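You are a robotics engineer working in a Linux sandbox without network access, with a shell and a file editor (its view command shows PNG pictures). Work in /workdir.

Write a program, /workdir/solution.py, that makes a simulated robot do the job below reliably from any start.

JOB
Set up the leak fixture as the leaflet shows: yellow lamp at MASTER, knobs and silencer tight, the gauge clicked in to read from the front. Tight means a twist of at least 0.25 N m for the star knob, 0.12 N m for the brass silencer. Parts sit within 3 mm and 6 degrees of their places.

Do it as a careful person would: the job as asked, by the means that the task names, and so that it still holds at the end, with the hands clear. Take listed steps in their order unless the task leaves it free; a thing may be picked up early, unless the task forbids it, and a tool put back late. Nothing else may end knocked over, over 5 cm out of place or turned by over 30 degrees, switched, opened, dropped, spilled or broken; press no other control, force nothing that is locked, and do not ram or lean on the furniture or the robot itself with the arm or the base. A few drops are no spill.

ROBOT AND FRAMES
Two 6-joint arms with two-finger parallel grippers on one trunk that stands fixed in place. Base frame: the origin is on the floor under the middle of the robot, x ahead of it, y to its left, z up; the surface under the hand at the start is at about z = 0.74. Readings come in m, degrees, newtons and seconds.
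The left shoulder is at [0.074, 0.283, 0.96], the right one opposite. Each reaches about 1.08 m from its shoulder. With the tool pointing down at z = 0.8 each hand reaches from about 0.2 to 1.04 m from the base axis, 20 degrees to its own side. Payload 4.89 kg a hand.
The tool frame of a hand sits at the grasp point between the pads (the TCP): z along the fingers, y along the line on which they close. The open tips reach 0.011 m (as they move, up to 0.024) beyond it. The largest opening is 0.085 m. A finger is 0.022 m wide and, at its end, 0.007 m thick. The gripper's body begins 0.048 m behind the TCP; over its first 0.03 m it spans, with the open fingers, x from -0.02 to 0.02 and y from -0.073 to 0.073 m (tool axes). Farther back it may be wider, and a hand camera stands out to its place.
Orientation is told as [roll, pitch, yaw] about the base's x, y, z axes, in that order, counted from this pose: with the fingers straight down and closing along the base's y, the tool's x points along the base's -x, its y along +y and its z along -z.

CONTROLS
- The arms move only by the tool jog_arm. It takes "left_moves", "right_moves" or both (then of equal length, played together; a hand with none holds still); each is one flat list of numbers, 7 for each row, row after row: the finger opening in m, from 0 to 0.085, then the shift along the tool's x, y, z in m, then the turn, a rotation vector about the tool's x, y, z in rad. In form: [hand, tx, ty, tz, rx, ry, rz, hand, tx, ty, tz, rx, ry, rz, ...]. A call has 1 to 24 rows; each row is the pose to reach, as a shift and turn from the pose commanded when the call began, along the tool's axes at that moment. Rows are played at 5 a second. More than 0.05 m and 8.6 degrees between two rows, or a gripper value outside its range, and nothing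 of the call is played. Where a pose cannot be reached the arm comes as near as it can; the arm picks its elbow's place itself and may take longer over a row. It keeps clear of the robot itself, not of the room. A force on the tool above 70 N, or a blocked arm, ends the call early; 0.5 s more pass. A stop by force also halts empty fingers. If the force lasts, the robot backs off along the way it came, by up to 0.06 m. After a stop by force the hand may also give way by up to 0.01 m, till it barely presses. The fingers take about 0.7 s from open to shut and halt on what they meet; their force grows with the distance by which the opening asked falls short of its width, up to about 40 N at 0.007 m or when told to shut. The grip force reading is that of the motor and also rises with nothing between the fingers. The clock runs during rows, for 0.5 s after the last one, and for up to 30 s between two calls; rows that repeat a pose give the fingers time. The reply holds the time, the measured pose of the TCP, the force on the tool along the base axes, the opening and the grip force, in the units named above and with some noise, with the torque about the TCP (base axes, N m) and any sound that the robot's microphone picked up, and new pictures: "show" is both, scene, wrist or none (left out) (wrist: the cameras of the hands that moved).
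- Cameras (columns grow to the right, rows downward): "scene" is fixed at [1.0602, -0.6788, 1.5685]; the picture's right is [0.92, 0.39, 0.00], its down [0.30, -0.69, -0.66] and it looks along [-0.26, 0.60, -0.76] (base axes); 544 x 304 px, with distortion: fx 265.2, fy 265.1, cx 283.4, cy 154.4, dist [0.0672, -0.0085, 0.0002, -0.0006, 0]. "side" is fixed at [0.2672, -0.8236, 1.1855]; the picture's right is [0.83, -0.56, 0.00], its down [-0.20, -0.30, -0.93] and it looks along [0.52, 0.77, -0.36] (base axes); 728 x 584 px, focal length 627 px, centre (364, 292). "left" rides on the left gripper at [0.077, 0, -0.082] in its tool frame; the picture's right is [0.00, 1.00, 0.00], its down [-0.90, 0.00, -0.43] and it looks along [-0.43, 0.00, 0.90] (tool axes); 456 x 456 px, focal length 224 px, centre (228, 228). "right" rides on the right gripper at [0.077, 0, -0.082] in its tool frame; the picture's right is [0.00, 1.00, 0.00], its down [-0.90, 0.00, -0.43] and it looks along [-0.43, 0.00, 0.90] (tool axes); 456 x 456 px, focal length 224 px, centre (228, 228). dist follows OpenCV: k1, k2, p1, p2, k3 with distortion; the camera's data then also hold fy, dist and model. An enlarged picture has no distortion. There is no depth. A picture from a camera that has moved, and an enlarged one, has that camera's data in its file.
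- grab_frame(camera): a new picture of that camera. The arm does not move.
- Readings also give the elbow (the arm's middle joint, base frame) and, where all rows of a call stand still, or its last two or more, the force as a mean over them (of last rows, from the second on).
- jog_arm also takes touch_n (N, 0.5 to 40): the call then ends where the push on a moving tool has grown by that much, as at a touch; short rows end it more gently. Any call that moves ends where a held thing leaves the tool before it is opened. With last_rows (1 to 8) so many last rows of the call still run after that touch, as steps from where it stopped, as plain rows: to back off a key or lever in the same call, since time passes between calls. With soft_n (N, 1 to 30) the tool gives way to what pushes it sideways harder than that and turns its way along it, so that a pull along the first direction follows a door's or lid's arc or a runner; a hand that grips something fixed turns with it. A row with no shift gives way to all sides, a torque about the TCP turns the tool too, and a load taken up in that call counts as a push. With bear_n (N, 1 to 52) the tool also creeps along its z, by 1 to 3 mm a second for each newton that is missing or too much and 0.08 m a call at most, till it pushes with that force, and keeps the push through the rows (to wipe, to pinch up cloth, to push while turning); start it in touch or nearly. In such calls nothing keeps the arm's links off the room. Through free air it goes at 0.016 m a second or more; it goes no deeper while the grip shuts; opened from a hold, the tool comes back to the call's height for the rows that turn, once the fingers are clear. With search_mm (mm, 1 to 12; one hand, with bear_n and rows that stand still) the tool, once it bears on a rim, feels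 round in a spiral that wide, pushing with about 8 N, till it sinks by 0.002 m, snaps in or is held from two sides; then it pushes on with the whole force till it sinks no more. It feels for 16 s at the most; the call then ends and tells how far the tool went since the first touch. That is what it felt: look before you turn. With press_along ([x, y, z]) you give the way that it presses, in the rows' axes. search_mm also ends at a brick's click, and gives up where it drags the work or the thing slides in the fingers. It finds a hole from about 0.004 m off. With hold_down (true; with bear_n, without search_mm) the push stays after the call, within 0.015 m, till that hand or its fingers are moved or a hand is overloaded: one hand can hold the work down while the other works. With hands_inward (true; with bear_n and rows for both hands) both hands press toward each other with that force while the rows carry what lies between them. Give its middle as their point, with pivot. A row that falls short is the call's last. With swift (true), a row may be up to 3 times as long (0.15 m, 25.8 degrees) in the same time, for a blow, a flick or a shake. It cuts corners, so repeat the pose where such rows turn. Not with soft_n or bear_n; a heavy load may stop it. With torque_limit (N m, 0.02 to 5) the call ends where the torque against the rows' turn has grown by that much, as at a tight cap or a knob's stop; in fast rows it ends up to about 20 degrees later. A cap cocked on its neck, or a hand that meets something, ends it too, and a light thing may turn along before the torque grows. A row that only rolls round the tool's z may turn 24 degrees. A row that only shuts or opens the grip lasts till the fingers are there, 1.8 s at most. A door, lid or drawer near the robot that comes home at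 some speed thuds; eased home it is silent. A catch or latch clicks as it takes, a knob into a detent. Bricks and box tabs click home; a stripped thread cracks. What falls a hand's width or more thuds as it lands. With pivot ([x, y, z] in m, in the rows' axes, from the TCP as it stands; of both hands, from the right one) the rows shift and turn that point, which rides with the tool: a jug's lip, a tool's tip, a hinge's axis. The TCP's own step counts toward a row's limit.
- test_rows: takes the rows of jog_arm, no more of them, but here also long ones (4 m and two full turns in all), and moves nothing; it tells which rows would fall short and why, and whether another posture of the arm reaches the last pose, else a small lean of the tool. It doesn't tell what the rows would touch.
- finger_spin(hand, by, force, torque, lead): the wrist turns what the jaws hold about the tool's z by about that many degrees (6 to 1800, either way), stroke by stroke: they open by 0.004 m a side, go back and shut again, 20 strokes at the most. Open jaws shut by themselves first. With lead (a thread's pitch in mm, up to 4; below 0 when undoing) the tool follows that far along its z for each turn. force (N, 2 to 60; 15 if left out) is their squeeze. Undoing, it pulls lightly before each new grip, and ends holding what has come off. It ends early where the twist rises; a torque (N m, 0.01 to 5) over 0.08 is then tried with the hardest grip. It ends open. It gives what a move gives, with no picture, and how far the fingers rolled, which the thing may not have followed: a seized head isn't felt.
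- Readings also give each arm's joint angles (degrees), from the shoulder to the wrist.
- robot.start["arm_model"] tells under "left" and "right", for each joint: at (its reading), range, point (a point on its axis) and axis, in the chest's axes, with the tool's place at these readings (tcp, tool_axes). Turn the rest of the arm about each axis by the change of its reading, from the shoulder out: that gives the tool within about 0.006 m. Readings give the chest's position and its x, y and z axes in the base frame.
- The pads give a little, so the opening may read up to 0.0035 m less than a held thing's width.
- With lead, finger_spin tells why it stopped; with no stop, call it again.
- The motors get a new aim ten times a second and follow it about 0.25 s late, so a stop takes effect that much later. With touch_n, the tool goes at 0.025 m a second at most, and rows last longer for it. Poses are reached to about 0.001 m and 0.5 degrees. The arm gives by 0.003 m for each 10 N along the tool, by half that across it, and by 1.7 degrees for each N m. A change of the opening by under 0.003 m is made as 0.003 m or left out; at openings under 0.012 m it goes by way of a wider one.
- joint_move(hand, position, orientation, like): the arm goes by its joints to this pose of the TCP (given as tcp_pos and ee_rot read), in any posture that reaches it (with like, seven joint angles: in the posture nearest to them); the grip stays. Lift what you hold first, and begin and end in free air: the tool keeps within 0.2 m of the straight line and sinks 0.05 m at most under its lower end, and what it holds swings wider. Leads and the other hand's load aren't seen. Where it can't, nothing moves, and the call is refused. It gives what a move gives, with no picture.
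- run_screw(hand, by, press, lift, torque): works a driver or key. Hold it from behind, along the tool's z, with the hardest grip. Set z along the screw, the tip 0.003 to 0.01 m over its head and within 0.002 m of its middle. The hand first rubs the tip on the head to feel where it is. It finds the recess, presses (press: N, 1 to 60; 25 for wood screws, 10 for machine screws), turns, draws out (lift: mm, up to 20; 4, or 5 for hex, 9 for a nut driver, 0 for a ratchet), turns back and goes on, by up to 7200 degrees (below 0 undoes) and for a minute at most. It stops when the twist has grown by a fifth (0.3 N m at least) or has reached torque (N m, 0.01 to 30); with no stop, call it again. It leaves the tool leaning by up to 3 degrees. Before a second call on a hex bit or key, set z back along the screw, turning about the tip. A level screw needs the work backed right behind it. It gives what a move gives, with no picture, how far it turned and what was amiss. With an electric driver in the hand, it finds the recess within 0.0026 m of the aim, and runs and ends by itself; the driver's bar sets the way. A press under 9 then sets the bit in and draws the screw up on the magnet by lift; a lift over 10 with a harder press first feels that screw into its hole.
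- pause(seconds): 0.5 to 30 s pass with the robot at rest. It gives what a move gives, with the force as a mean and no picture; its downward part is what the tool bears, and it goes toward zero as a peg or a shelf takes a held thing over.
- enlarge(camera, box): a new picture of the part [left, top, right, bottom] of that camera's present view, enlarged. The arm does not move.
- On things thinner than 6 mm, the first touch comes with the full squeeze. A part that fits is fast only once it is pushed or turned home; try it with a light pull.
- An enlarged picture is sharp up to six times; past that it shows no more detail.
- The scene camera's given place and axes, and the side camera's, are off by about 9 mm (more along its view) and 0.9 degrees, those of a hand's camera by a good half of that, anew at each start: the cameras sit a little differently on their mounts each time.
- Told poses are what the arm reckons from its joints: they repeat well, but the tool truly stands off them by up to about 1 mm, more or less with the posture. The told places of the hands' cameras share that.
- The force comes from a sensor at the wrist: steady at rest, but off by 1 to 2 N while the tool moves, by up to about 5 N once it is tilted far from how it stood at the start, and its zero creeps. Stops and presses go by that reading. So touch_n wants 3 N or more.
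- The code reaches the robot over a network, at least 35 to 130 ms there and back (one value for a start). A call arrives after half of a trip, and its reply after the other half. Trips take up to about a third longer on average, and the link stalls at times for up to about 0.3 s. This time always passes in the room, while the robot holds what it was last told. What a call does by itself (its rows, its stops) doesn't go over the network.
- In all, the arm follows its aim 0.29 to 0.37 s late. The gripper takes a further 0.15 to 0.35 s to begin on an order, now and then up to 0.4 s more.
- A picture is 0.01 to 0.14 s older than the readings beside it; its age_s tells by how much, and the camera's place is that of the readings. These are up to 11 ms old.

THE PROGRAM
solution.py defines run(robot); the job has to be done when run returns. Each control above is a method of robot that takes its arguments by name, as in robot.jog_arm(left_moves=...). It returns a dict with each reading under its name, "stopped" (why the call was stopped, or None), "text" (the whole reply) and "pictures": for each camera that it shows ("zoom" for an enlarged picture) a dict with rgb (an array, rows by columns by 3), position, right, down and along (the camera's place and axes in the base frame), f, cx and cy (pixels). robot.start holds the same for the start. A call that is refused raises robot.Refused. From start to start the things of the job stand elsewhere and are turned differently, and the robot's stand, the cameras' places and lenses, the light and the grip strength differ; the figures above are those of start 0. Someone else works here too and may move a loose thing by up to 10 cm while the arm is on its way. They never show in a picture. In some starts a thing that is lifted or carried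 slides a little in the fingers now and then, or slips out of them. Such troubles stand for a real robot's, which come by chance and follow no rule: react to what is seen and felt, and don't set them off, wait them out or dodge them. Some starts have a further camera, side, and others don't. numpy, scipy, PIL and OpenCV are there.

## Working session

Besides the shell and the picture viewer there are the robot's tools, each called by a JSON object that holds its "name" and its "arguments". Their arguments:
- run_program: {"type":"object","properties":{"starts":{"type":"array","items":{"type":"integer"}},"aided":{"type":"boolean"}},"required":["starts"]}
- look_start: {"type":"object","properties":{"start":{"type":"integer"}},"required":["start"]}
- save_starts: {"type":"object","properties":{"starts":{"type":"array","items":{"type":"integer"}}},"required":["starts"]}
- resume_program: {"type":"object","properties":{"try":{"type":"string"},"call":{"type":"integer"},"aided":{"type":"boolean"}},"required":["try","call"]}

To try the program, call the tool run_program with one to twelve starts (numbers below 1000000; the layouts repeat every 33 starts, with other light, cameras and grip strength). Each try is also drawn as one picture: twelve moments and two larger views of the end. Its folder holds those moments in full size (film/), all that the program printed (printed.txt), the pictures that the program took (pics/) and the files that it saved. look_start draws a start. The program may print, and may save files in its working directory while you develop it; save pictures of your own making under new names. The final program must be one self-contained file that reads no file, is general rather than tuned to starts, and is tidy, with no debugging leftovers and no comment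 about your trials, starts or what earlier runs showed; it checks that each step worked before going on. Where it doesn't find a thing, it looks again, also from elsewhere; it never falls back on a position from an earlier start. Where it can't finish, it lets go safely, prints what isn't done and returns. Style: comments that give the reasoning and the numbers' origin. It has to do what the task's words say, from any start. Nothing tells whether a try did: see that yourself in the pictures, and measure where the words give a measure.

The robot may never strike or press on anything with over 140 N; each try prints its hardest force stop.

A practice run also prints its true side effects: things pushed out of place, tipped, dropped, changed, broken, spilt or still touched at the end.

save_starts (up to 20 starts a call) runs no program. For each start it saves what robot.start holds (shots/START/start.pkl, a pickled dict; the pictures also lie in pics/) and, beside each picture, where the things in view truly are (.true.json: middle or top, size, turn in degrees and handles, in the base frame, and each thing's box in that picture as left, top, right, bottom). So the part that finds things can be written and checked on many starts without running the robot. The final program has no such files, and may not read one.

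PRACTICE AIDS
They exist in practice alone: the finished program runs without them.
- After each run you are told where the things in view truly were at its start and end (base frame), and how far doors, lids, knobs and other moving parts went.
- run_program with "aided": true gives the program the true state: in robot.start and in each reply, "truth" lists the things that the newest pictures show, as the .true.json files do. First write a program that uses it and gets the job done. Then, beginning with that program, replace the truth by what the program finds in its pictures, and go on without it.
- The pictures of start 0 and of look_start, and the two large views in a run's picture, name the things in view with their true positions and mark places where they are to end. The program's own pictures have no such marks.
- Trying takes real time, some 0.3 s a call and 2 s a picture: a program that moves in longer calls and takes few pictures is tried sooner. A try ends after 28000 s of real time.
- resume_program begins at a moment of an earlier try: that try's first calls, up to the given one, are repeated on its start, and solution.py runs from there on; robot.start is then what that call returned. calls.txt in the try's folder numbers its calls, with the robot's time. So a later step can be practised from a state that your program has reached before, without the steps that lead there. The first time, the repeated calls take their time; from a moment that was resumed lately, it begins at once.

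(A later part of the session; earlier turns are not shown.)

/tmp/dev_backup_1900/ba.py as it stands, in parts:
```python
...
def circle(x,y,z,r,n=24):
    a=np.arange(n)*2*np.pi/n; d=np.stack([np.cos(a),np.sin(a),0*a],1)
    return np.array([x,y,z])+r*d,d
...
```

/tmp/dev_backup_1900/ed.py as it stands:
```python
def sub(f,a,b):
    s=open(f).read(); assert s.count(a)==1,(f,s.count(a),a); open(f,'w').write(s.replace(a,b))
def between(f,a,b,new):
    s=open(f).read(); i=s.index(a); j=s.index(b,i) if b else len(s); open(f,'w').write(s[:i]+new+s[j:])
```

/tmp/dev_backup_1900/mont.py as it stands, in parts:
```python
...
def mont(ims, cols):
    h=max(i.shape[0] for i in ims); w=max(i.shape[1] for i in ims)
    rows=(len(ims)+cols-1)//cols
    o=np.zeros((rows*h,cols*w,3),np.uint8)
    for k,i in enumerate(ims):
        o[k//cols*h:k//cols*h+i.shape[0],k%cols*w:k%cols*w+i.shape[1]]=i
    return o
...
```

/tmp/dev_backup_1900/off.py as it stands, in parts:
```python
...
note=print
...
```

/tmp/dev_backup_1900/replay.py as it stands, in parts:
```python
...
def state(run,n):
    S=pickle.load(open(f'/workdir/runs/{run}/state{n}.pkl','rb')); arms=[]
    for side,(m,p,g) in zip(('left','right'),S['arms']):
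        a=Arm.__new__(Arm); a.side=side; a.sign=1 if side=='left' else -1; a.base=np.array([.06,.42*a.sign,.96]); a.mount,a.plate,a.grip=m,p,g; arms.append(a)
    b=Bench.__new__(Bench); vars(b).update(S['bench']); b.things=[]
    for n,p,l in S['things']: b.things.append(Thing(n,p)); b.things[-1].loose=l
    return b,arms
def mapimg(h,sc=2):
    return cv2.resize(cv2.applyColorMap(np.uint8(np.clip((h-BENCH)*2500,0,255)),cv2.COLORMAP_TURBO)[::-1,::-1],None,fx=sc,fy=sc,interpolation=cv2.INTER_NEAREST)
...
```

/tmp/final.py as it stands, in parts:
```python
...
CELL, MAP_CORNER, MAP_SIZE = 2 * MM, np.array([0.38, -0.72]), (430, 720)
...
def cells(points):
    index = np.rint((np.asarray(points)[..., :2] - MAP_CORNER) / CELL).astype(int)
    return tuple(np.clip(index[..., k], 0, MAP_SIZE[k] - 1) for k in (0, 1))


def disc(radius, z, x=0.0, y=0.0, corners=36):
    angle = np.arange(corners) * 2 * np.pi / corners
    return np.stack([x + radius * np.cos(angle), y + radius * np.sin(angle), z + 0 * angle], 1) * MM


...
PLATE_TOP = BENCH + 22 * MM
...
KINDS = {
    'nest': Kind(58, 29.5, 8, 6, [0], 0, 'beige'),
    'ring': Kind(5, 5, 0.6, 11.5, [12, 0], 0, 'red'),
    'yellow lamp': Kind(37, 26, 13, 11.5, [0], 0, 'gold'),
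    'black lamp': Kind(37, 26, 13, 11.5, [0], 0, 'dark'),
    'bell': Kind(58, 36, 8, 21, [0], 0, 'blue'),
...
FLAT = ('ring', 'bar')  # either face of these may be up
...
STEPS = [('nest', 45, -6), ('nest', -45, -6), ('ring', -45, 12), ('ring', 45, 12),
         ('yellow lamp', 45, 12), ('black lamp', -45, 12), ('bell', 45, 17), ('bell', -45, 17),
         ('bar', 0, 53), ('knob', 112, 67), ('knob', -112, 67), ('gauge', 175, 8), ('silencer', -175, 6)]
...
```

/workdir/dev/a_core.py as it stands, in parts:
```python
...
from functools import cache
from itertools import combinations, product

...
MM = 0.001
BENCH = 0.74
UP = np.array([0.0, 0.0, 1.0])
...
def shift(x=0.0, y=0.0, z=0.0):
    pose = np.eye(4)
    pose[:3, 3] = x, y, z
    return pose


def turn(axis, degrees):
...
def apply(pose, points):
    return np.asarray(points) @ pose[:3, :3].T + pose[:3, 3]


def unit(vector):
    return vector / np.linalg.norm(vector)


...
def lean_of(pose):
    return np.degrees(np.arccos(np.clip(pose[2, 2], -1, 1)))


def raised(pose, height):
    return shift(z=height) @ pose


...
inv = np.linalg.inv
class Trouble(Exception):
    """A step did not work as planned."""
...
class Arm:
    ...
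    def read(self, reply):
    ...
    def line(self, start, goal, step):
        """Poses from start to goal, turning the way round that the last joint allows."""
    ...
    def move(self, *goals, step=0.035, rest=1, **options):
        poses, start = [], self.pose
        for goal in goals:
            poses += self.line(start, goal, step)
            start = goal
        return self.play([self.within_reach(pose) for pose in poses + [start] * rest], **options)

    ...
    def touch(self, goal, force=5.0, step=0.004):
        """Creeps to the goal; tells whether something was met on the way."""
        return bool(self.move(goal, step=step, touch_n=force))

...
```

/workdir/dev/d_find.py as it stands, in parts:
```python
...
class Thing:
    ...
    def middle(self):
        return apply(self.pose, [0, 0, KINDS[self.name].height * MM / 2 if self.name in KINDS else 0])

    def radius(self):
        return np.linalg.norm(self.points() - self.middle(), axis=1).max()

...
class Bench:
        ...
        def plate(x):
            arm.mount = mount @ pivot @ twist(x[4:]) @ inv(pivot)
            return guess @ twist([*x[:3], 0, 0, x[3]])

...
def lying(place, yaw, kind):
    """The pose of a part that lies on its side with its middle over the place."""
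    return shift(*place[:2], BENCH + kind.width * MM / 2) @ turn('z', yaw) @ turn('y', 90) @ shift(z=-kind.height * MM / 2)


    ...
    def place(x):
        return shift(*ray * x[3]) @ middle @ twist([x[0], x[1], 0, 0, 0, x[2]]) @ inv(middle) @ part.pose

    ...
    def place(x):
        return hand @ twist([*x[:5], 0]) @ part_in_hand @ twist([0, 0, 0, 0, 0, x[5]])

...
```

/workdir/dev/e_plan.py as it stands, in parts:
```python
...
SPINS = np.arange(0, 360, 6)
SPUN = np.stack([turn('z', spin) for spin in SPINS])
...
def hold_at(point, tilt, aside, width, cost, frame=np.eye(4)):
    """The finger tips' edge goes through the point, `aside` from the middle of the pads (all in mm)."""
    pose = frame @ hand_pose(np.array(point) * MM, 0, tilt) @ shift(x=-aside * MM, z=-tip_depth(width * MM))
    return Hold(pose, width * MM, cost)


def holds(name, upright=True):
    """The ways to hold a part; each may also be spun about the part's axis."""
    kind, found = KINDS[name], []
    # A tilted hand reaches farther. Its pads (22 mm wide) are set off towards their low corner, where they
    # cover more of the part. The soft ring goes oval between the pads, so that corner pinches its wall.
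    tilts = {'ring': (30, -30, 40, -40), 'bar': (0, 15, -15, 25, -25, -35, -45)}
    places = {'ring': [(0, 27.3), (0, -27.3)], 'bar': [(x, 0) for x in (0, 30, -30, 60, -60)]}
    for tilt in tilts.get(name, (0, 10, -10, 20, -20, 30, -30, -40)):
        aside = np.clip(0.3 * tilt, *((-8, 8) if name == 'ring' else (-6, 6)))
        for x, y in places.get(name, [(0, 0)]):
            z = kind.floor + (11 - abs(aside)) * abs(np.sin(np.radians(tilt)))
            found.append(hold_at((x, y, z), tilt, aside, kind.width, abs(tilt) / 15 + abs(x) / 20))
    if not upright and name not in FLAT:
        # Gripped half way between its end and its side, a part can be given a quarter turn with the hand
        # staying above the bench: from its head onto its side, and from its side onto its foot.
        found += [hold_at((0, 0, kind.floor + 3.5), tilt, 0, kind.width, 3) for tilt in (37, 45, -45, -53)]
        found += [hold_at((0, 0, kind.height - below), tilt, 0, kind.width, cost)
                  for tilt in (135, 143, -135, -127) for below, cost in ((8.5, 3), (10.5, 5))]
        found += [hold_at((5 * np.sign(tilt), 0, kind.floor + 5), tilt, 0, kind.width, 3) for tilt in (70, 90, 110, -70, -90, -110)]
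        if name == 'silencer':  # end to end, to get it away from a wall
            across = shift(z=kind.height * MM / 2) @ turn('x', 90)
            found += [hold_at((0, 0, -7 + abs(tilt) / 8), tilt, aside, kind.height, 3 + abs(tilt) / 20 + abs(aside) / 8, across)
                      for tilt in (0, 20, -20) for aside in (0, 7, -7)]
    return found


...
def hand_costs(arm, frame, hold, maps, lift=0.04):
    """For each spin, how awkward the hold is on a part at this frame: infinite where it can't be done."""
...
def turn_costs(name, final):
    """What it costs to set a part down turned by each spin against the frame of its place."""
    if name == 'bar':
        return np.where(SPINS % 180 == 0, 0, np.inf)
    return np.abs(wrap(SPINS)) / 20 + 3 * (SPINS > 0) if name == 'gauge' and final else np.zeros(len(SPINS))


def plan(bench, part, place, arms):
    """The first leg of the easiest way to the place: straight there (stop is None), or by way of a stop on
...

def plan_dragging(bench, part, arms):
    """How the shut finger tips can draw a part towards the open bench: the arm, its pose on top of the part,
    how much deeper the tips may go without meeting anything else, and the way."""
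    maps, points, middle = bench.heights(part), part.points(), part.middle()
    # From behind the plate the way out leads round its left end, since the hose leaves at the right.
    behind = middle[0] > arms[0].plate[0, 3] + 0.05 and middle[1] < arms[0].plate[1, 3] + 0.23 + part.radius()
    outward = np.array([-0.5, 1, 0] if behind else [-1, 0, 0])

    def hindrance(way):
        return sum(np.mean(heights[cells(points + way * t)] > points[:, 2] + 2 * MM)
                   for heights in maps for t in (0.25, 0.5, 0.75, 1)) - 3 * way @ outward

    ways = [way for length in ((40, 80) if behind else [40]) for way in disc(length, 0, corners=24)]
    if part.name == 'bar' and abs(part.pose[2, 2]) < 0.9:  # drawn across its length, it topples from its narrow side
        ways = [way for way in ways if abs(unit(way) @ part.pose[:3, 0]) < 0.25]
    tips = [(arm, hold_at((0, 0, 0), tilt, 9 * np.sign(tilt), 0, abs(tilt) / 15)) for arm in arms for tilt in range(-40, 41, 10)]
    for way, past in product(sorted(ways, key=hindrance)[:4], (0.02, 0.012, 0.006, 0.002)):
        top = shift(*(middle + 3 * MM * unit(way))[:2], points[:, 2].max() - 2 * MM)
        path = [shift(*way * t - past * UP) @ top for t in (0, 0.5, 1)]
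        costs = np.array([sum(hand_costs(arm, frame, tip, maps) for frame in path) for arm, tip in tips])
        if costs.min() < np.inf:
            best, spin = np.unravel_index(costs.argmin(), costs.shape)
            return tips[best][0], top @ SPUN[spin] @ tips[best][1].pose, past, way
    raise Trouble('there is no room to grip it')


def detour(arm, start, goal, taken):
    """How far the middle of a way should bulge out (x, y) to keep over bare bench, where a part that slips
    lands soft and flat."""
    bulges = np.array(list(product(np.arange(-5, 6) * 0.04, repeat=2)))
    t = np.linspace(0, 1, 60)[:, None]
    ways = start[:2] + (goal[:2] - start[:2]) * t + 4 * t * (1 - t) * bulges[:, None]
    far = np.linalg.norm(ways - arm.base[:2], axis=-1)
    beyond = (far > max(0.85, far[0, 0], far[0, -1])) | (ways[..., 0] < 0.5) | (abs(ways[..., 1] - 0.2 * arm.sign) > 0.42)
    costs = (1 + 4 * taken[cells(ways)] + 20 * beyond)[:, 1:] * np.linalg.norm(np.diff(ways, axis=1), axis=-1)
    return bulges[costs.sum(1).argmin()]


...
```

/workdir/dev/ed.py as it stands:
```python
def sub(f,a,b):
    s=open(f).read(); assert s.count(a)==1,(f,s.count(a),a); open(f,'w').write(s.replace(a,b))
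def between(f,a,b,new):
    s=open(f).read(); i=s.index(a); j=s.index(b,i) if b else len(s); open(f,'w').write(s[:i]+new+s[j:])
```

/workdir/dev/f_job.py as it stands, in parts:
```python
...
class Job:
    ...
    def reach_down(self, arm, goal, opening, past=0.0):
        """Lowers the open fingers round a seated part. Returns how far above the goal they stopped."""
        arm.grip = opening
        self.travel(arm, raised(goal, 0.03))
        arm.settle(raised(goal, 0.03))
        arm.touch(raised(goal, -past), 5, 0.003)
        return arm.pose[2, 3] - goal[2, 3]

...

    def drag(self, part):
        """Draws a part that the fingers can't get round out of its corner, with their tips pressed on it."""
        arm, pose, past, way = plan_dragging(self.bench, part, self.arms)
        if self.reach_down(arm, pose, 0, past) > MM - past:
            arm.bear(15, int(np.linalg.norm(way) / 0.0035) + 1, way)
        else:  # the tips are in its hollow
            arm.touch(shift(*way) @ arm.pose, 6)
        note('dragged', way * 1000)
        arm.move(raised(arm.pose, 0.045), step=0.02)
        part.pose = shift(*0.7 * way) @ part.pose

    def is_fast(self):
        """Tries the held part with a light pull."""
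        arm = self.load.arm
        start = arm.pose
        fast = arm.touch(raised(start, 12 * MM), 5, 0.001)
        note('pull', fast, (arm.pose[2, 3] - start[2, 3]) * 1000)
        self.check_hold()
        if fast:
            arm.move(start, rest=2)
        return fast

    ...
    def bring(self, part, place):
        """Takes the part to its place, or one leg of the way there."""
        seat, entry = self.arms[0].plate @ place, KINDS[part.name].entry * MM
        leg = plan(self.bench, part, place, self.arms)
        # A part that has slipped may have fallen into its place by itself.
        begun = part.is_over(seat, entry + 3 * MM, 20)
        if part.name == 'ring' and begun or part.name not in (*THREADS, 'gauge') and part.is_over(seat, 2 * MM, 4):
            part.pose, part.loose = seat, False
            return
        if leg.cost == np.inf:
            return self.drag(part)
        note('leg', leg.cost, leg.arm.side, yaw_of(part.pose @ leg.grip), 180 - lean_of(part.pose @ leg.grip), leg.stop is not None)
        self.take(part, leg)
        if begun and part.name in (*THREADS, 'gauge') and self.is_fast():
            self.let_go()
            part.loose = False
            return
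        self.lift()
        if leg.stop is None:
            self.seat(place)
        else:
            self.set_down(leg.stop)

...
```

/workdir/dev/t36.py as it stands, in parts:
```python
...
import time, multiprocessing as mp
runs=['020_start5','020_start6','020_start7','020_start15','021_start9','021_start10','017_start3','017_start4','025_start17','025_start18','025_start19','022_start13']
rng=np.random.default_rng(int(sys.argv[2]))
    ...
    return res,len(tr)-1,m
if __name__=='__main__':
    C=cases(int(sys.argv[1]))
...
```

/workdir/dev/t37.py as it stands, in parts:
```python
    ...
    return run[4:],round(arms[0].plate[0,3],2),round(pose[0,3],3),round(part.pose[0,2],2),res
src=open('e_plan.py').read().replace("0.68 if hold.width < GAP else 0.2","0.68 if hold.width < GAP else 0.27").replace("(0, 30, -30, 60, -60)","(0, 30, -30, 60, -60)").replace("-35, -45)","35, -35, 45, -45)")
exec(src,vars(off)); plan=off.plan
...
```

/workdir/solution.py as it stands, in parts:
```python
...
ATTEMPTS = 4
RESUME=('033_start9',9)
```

```bash
cd /workdir/dev; cp -r /workdir/dev /tmp/dev_backup_2220; python3 - <<'E'
from ed import *
between('e_plan.py','def plan_dragging','def detour','''def plan_pushing(bench, part, arms):
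    """How the shut finger tips can push a part towards the open bench: the arm, its pose behind the part,
    and the way that it goes from there."""
    others, everything, points = bench.heights(part), bench.heights(), part.points()
    x, y, _ = apply(inv(arms[0].plate), part.middle())
    # From behind the plate the way out leads round its left end, since the hose leaves at the right.
    behind = x > 0.05 and y < 0.23 + part.radius()
    outward = np.array([-0.5, 1, 0] if behind else [-1, 0.3 * np.sign(y), 0])

    def hindrance(way):
        return sum(np.mean(heights[cells(points + way * t)] > np.maximum(points[:, 2], BENCH) + 2 * MM)
                   for heights in others for t in (0.25, 0.5, 0.75, 1)) - 10 * way @ outward

    ways = [way for length in (25, 50, 80) for way in disc(length, 0, corners=24) if way @ outward > 0]
    tips = [(arm, hold_at((0, 0, 0), tilt, 9 * np.sign(tilt), 0, abs(tilt) / 15))
            for arm in arms for tilt in range(-40, 41, 10)]
    low, high = max(points[:, 2].min(), BENCH), points[:, 2].max()
    for way, level, gap in product(sorted(ways, key=hindrance), (0.3, 0.55, 0.8), (0.024, 0.016)):
        heading = unit(way)
        along = points @ heading
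        rear = points[along < along.min() + 0.015].mean(0)
        start = rear - heading * (rear @ heading - along.min() + gap)
        start[2] = low + level * (high - low)
        way = way + heading * (gap - 0.011)
        path = np.linspace(start, start + way, 5)
        if (others[1][cells(path)] > start[2]).any():
            continue
        costs = np.zeros((len(tips), len(SPINS)))
        for point, maps in zip(path, [everything] + 4 * [others]):
            for row, (arm, tip) in zip(costs, tips):
                if row.min() < np.inf:
                    row += hand_costs(arm, shift(*point), tip, maps)
        if costs.min() < np.inf:
            best, spin = np.unravel_index(costs.argmin(), costs.shape)
            return tips[best][0], shift(*start) @ SPUN[spin] @ tips[best][1].pose, way
    raise Trouble('there is no room to grip it')


''')
between('f_job.py','    def drag(self','    def is_fast','''    def push(self, part):
        """Pushes a part that the fingers can't get round out of its corner, with their shut tips."""
        arm, start, way = plan_pushing(self.bench, part, self.arms)
        if self.reach_down(arm, start, 0) > 3 * MM:
            raise Trouble('the fingers met something on the way down')
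        arm.touch(shift(*way) @ start, 12)
        gone = (arm.pose - start)[:2, 3]
        note('pushed', way * 1000, gone * 1000)
        back = shift(*-5 * MM * unit(way)) @ arm.pose
        arm.move(back, raised(back, 0.045), step=0.02)
        part.pose = shift(*0.7 * gone) @ part.pose

''')
sub('f_job.py','return self.drag(part)','return self.push(part)')
E
./mk; head -30 off.py; cat > t38.py <<'E'
"""offline herding by pushes"""
from replay import *
import time, multiprocessing as mp
runs=['020_start5','020_start6','020_start7','020_start15','033_start9','033_start10','033_start11','033_start13','017_start3','017_start4','025_start17','025_start18','025_start19']
rng=np.random.default_rng(int(sys.argv[2]))
WHERE=sys.argv[4]
def cases(n):
    out=[]
    while len(out)<n:
        run=runs[rng.integers(len(runs))]; k=8 if sys.argv[3]=='bar' else int(rng.choice([0,1,2,3,4,5,6,7,9,10,11,12]))
        name,y,z=STEPS[k]; b,arms=state(run,k); kind=KINDS[name]; place=shift(0,y*MM,z*MM)
        parts=[t for t in b.things if t.name==name and t.loose]
        if not parts: continue
        part=max(parts,key=lambda p:p.pose[1,3]*place[1,3]); h=b.heights(part)[0]
        for _ in range(50):
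            dx={'behind':rng.uniform(.06,.15),'front':-rng.uniform(.06,.095),'on':rng.uniform(-.045,.045)}[WHERE]
            floor=PLATE_TOP if WHERE=='on' else BENCH
            xy=(arms[0].plate@place)[:2,3]+[dx,rng.normal()*.03]; yaw=rng.uniform(0,360)
            how=rng.choice(['up','side','flip'],p=[.3,.5,.2]) if name not in ('gauge','silencer') else 'side'
            if name=='knob': how=rng.choice(['tilt','flip'])
            if name in FLAT: how='up'
            if name=='bar': yaw=90+rng.normal()*3
            if how=='up': pose=shift(*xy,BENCH)@turn('z',yaw)
            elif how=='flip': pose=shift(*xy,BENCH+kind.height*MM)@turn('z',yaw)@turn('y',180)
            elif how=='tilt': pose=shift(*xy,BENCH)@turn('z',yaw)@turn('y',45)@turn('z',rng.uniform(0,60))
            else: pose=lying(np.r_[xy,0],yaw,kind)@turn('z',rng.uniform(0,60))
            P=Thing(name,pose).points(); pose=raised(pose,floor-min(P[:,2].min(),apply(pose,kind.height*MM*UP)[2])); P=Thing(name,pose).points()
            if h[cells(P)].max()<floor+0.003: break
        else: continue
        out.append((run,k,pose,str(how)))
    return out
def job(c):
    run,k,pose,how=c
    name,y,z=STEPS[k]; b,arms=state(run,k); place=shift(0,y*MM,z*MM)@turn('z',90*(name=='bar'))
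    part=max([t for t in b.things if t.name==name and t.loose],key=lambda p:p.pose[1,3]*place[1,3]); part.pose=pose
    tr=[part.middle()]; res='loop'; T=0; h0=b.heights(part)[0]; hit=0
    for i in range(12):
        if plan(b,part,place,arms).cost<np.inf: res='ok'; break
        t=time.time()
        try: arm,p,way=plan_pushing(b,part,arms)
        except Trouble: res='noroom'; break
        finally: T=max(T,time.time()-t)
        L=np.linalg.norm(way)-0.01; P=part.points(); c0=np.mean(h0[cells(P)]>P[:,2]+0.003)
        for d in np.arange(0,L,0.002):
            Q=P+unit(way)*d
            if np.mean(h0[cells(Q)]>Q[:,2]+0.003)>c0+0.06: hit+=1; break
        part.pose=shift(*unit(way)*d)@part.pose
        if abs(part.middle()[0]-arms[0].plate[0,3])>0.05+part.radius()*.7 and WHERE=='on': part.pose=raised(part.pose,BENCH-part.points()[:,2].min())
        tr.append(part.middle())
    h=b.heights()[0]; m=mapimg(h,1)
    for a,c2 in zip(tr,tr[1:]+tr[-1:]):
        f=lambda p:(int(MAP_SIZE[1]-cells(p)[1]),int(MAP_SIZE[0]-cells(p)[0]))
        cv2.line(m,f(a),f(c2),(255,255,255)); cv2.circle(m,f(a),2,(255,255,255))
    m=m[40:280,90:540].copy(); cv2.putText(m,f'{run[4:]} {name} {how} {res} {len(tr)-1} hit{hit} {T:.0f}s',(3,230),0,.5,(255,255,255))
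    return res,len(tr)-1,m
if __name__=='__main__':
    C=cases(int(sys.argv[1]))
    with mp.Pool(2) as p: out=p.map(job,C,1)
    import collections; print(sys.argv[3:], sorted(collections.Counter((o[0],o[1]) for o in out).items()))
    ims=[o[2] for o in sorted(out,key=lambda o:(o[0]=='ok',-o[1])) if o[0]!='ok' or o[1]][:20]
    if ims: cv2.imwrite(f'/tmp/h_{sys.argv[3]}_{WHERE}.png',mont(ims,4))
E
nproc; time timeout 550 python3 t38.py 60 1 other behind
```

```text
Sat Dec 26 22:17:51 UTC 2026
"""offline helpers"""
import json,glob,os,sys,pickle,types
for f in ('a_core','b_see','c_shapes','d_find','e_plan'): exec(open('/workdir/dev/'+f+'.py').read())
from mont import mont
note=print
class FakeArm:
    def __init__(s,side,mount=None): s.side=side; s.mount=np.eye(4) if mount is None else twist(mount); s.width=0.085
def load(f,arm,width=0.085):
    d=json.load(open(f[:-4]+'.json')); d={k:(np.array(v) if isinstance(v,list) else v) for k,v in d.items()}
    d['rgb']=cv2.imread(f)[:,:,::-1].copy()
    arm.width=width; arm.pose=np.eye(4); v=View(d,arm); v.hand=v.told@inv(CAMERA); v.id=os.path.basename(f)[:-4]
    return v
def loadrun(D,arms):
    V={};arm=None
    for f in sorted(glob.glob(D+'/pics/*.png')):
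        b=os.path.basename(f)
        if b.startswith('000') or 'scene' in b or 'side' in b: continue
        if 'left' in b: arm='left'
        if 'right' in b: arm='right'
        V[int(b[:3])]=load(f,arms[arm])
    return V
def draw(v,items,text='',scale=1):
    im=np.uint8(v.rgb[:,:,::-1]).copy()
    e=cv2.Canny(v.unhidden()*255,50,100)>0; im[e]=(255,255,0)
    im=cv2.resize(im,None,fx=scale,fy=scale,interpolation=cv2.INTER_CUBIC)
    for pose,shape in items:
        for ch,P,N in outline(v,pose,shape):
            for a in v.project(apply(pose,P))*scale-.5: cv2.circle(im,tuple(np.round(a*8).astype(int)),7,(255,0,255),-1,cv2.LINE_AA,3)
    cv2.putText(im,getattr(v,'id','')+' '+text,(3,14),0,.45,(0,255,255))
    return im
2
['other', 'behind'] [(('noroom', 0), 1), (('noroom', 1), 2), (('noroom', 2), 3), (('noroom', 3), 1), (('noroom', 4), 2), (('noroom', 5), 2), (('noroom', 6), 1), (('noroom', 7), 1), (('ok', 0), 38), (('ok', 1), 4), (('ok', 3), 1), (('ok', 4), 2), (('ok', 5), 1), (('ok', 9), 1)]
real	0m38.697s
user	1m10.412s
sys	0m1.384s
```

View /tmp/h_other_behind.png

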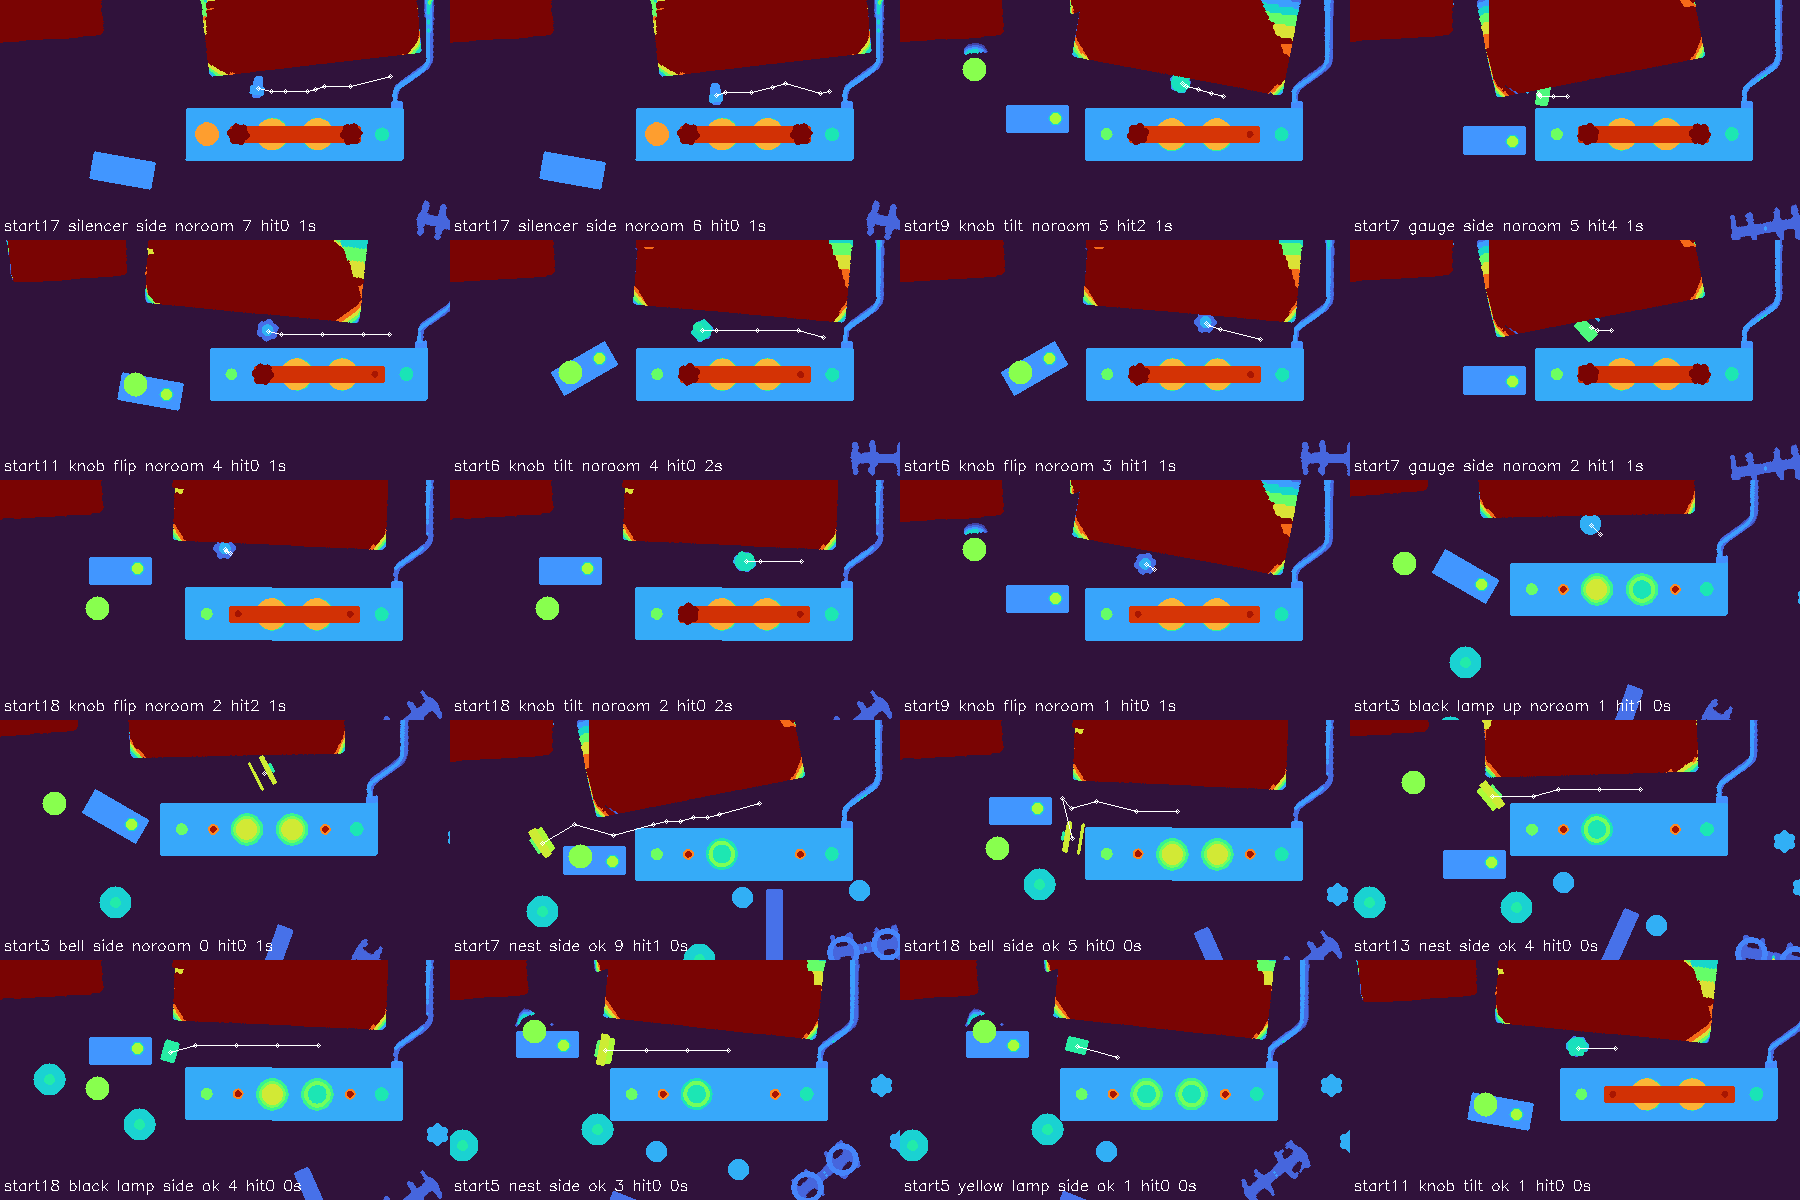

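```bash
cd /workdir/dev; python3 - <<'E'
from ed import *
between('e_plan.py','def plan_pushing','def detour','''def plan_pushing(bench, part, arms):
    """How the shut finger tips can push a part to where it can be gripped, or else stir it so that it lies in
    another way: the arm, its pose behind the part, and the way that it goes from there."""
    others, everything, points = bench.heights(part), bench.heights(), part.points()
    low, high = max(points[:, 2].min(), BENCH), points[:, 2].max()
    grips = list(product(arms, holds(part.name, lean_of(part.pose) < 30)))
    tips = [(arm, hold_at((0, 0, 0), tilt, 9 * np.sign(tilt), 0, abs(tilt) / 15))
            for arm in arms for tilt in range(-40, 41, 10)]

    def rubbing(way):
        """The greatest share of the part that meets something on the way. It slides along what it only grazes."""
        return max(np.mean(others[0][cells(points + step)] > np.maximum(points[:, 2], low + 10 * MM))
                   for step in np.linspace(0, way, 12))

    def frees(way):
        return any(hand_costs(arm, shift(*way) @ part.pose, hold, others[1:]).min() < np.inf for arm, hold in grips)

    ways = [way for length in (20, 40, 70, 110, 160, 220) for way in disc(length, 0, corners=24)
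            if rubbing(way) < rubbing(0 * way) + 0.15]
    ways.sort(key=lambda way: np.linalg.norm(way) + rubbing(way))
    stirs = sorted(ways, key=lambda way: abs(np.linalg.norm(way) - 0.05) + rubbing(way) + 0.2 * way[0])
    for way in chain(filter(frees, ways), stirs):
        heading = unit(way)
        along = points @ heading
        rear = points[along < along.min() + 0.015].mean(0)
        for level, gap in product((0.3, 0.55, 0.8), (0.024, 0.016)):
            start = rear - heading * (rear @ heading - along.min() + gap)
            start[2] = low + level * (high - low)
            path = np.linspace(start, start + way + heading * (gap - 0.011), int(np.linalg.norm(way) / 0.02) + 3)
            costs = np.zeros((len(tips), len(SPINS)))
            for point, maps in zip(path, chain([everything], repeat(others))):
                for row, (arm, tip) in zip(costs, tips):
                    if row.min() < np.inf:
                        row += hand_costs(arm, shift(*point), tip, maps)
            if costs.min() < np.inf:
                best, spin = np.unravel_index(costs.argmin(), costs.shape)
                return tips[best][0], shift(*start) @ SPUN[spin] @ tips[best][1].pose, path[-1] - start
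    raise Trouble('there is no room to grip it')


''')
sub('a_core.py','import combinations, product','import chain, combinations, product, repeat')
E
./mk; sed -i 's/>c0+0.06/>c0+0.15/; s/Q\[:,2\]+0.003)>/np.maximum(Q[:,2],P[:,2].min()+.01))>/; s/h0\[cells(P)\]>P\[:,2\]+0.003)/h0[cells(P)]>np.maximum(P[:,2],P[:,2].min()+.01))/' t38.py; time timeout 550 python3 t38.py 60 1 other behind
```

```text
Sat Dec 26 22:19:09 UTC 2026
['other', 'behind'] [(('loop', 12), 1), (('noroom', 1), 5), (('noroom', 2), 2), (('noroom', 3), 1), (('noroom', 7), 1), (('ok', 0), 38), (('ok', 1), 9), (('ok', 2), 3)]
real	0m48.002s
user	1m24.090s
sys	0m1.141s
```

View /tmp/h_other_behind.png

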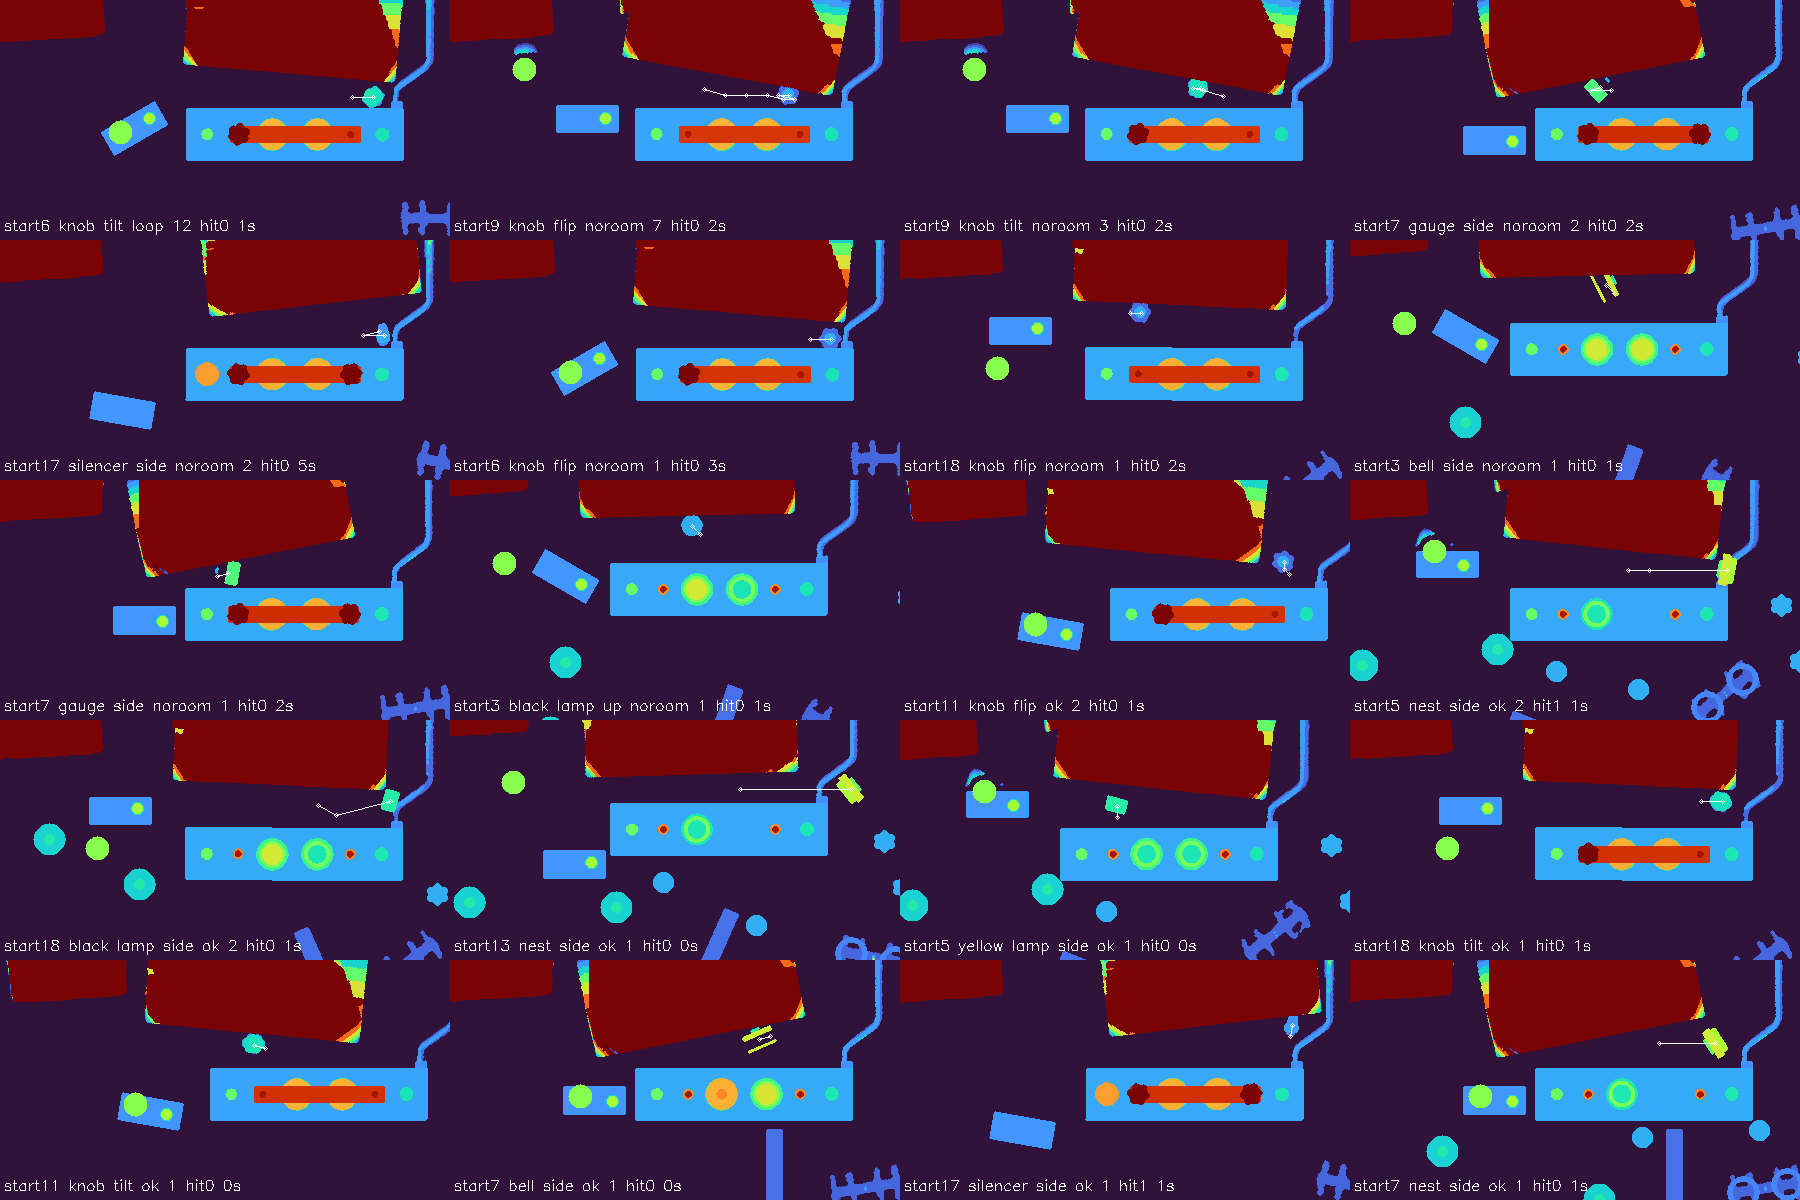

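```bash
cd /workdir/dev; time (timeout 180 python3 t38.py 80 1 other front; timeout 180 python3 t38.py 80 1 other on; timeout 100 python3 t38.py 20 1 bar front; timeout 100 python3 t38.py 20 1 bar behind)
```

```text
['other', 'front'] [(('ok', 0), 75), (('ok', 1), 5)]
['bar', 'front'] [(('ok', 0), 10), (('ok', 6), 1), (('ok', 7), 3), (('ok', 8), 3), (('ok', 9), 2), (('ok', 10), 1)]
real	5m47.493s
user	2m5.922s
sys	0m2.080s
```

```bash
cd /workdir/dev; pkill -f t38.py; sed -i 's/^import time, multiprocessing as mp/import time, multiprocessing as mp; cv2.setNumThreads(0)/' t38.py; time (timeout 200 python3 t38.py 80 1 other on; timeout 200 python3 t38.py 20 1 bar behind)
```

```text
['bar', 'behind'] [(('loop', 12), 15), (('noroom', 2), 1), (('noroom', 7), 1), (('noroom', 10), 1), (('ok', 2), 1), (('ok', 11), 1)]
real	5m9.992s
user	3m33.621s
sys	0m1.923s
```

View /tmp/h_bar_front.png

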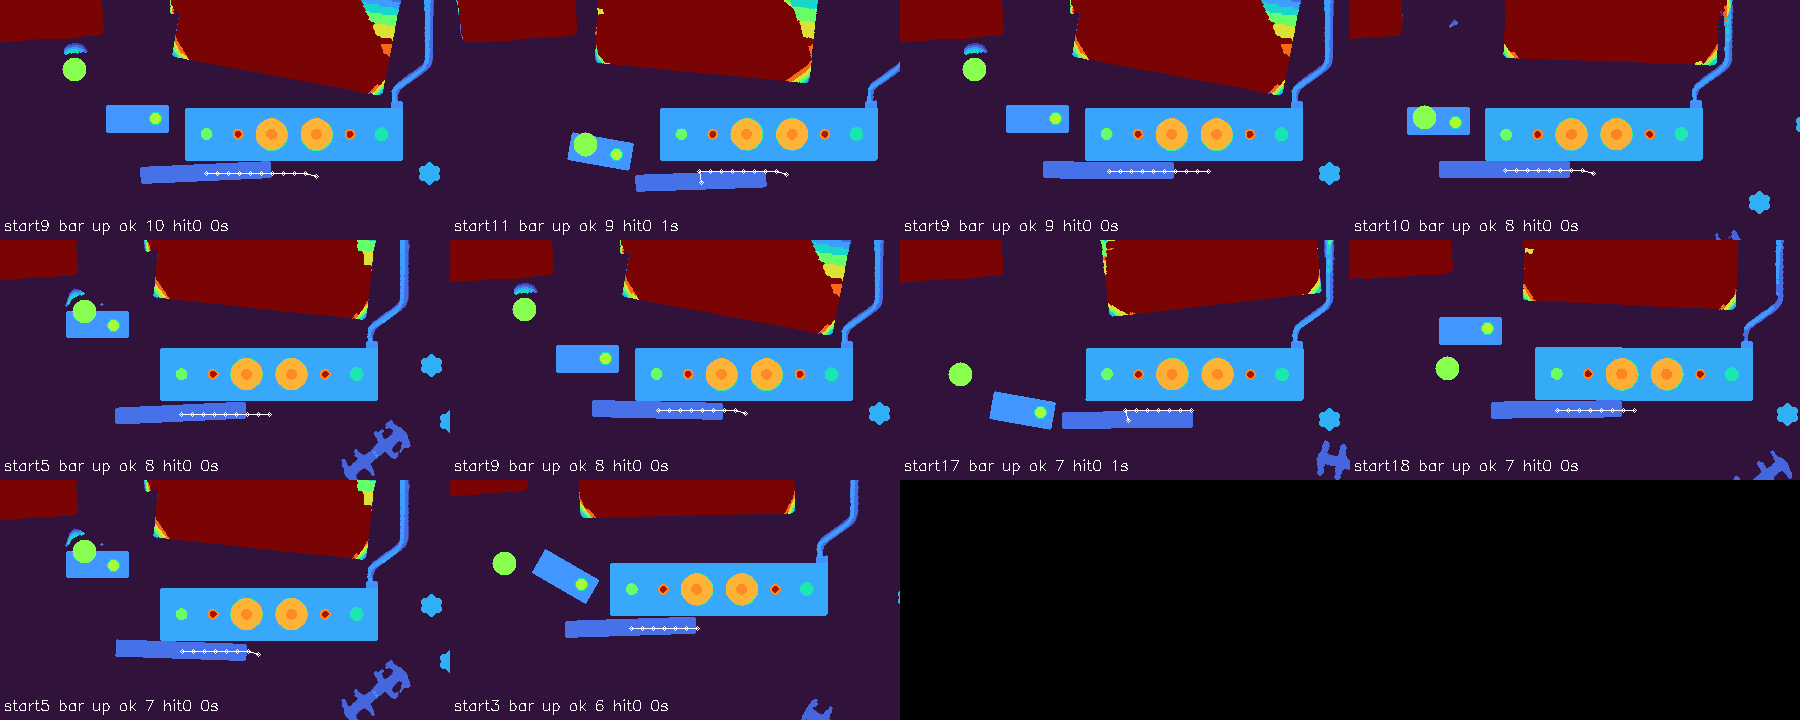

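```bash
cd /workdir/dev; pkill -f t38.py; python3 - <<'E'
from ed import *
sub('e_plan.py','''        return any(hand_costs(arm, shift(*way) @ part.pose, hold, others[1:]).min() < np.inf for arm, hold in grips)
''','''        return any(min(hand_costs(arm, shift(*way) @ part.pose, hold, others[1:]) + turn_costs(part.name, False)) < np.inf
                   for arm, hold in grips)
''')
sub('t38.py','with mp.Pool(2) as p: out=p.map(job,C,1)','out=[]\n    for c in C: out.append(job(c)); print(c[0],c[1],c[3],out[-1][:2],file=sys.stderr,flush=True)')
E
./mk; (timeout 250 python3 -X faulthandler t38.py 80 1 other on 2>/tmp/e1.txt; tail -5 /tmp/e1.txt) & (timeout 100 python3 t38.py 20 1 bar front 2>/dev/null;  timeout 200 python3 t38.py 20 1 bar behind 2>/dev/null); wait
```

```text
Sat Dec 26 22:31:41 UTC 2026
['bar', 'front'] [(('ok', 0), 10), (('ok', 1), 10)]
025_start19 9 tilt ('ok', 0)
033_start9 9 flip ('ok', 0)
025_start17 10 flip ('ok', 0)
017_start4 7 side ('ok', 1)
020_start5 5 up ('ok', 1)
```

```bash
cd /workdir/dev; wc -l /tmp/e1.txt; grep -v "('ok', 0)" /tmp/e1.txt; cat > /tmp/p.py <<'E'
import sys,faulthandler; faulthandler.dump_traceback_later(100,exit=True)
sys.path.insert(0,'/workdir/dev'); sys.argv=['t38.py','80','1','other','on']
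exec(open('t38.py').read())
E
timeout 200 python3 /tmp/p.py 2>&1 | tail -12
```

```text
55 /tmp/e1.txt
017_start3 9 tilt ('ok', 1)
025_start17 9 flip ('noroom', 3)
025_start17 10 flip ('ok', 1)
017_start3 10 flip ('noroom', 1)
017_start4 11 side ('ok', 1)
017_start4 7 side ('ok', 1)
025_start19 12 side ('ok', 1)
033_start10 2 up ('loop', 12)
017_start4 7 side ('ok', 1)
020_start5 5 up ('ok', 1)
025_start17 12 side ('ok', 0)
020_start15 0 side ('ok', 0)
025_start17 11 side ('ok', 0)
033_start13 9 tilt ('ok', 0)
020_start6 11 side ('ok', 0)
Timeout (0:01:40)!
Thread 0x00007f1db3ed1780 (most recent call first):
  File "<string>", line 68 in hand_costs
  File "<string>", line 155 in plan_pushing
  File "<string>", line 40 in job
  File "<string>", line 59 in <module>
  File "/tmp/p.py", line 3 in <module>
```

```bash
cd /workdir/dev; python3 - <<'E'
from ed import *
sub('e_plan.py','''            costs = np.zeros((len(tips), len(SPINS)))
''','''            if (others[1][cells(path)] > start[2]).any():
                continue
            costs = np.zeros((len(tips), len(SPINS)))
''')
sub('t38.py','out=[]\n    for c in C: out.append(job(c)); print(c[0],c[1],c[3],out[-1][:2],file=sys.stderr,flush=True)','with mp.Pool(2) as p: out=p.map(job,C,1)')
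E
./mk; time timeout 560 python3 t38.py 80 1 other on
```

```text
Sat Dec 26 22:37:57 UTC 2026
['other', 'on'] [(('loop', 12), 1), (('noroom', 0), 1), (('noroom', 1), 1), (('noroom', 3), 1), (('ok', 0), 61), (('ok', 1), 13), (('ok', 2), 2)]
real	0m48.106s
user	1m33.257s
sys	0m1.096s
```

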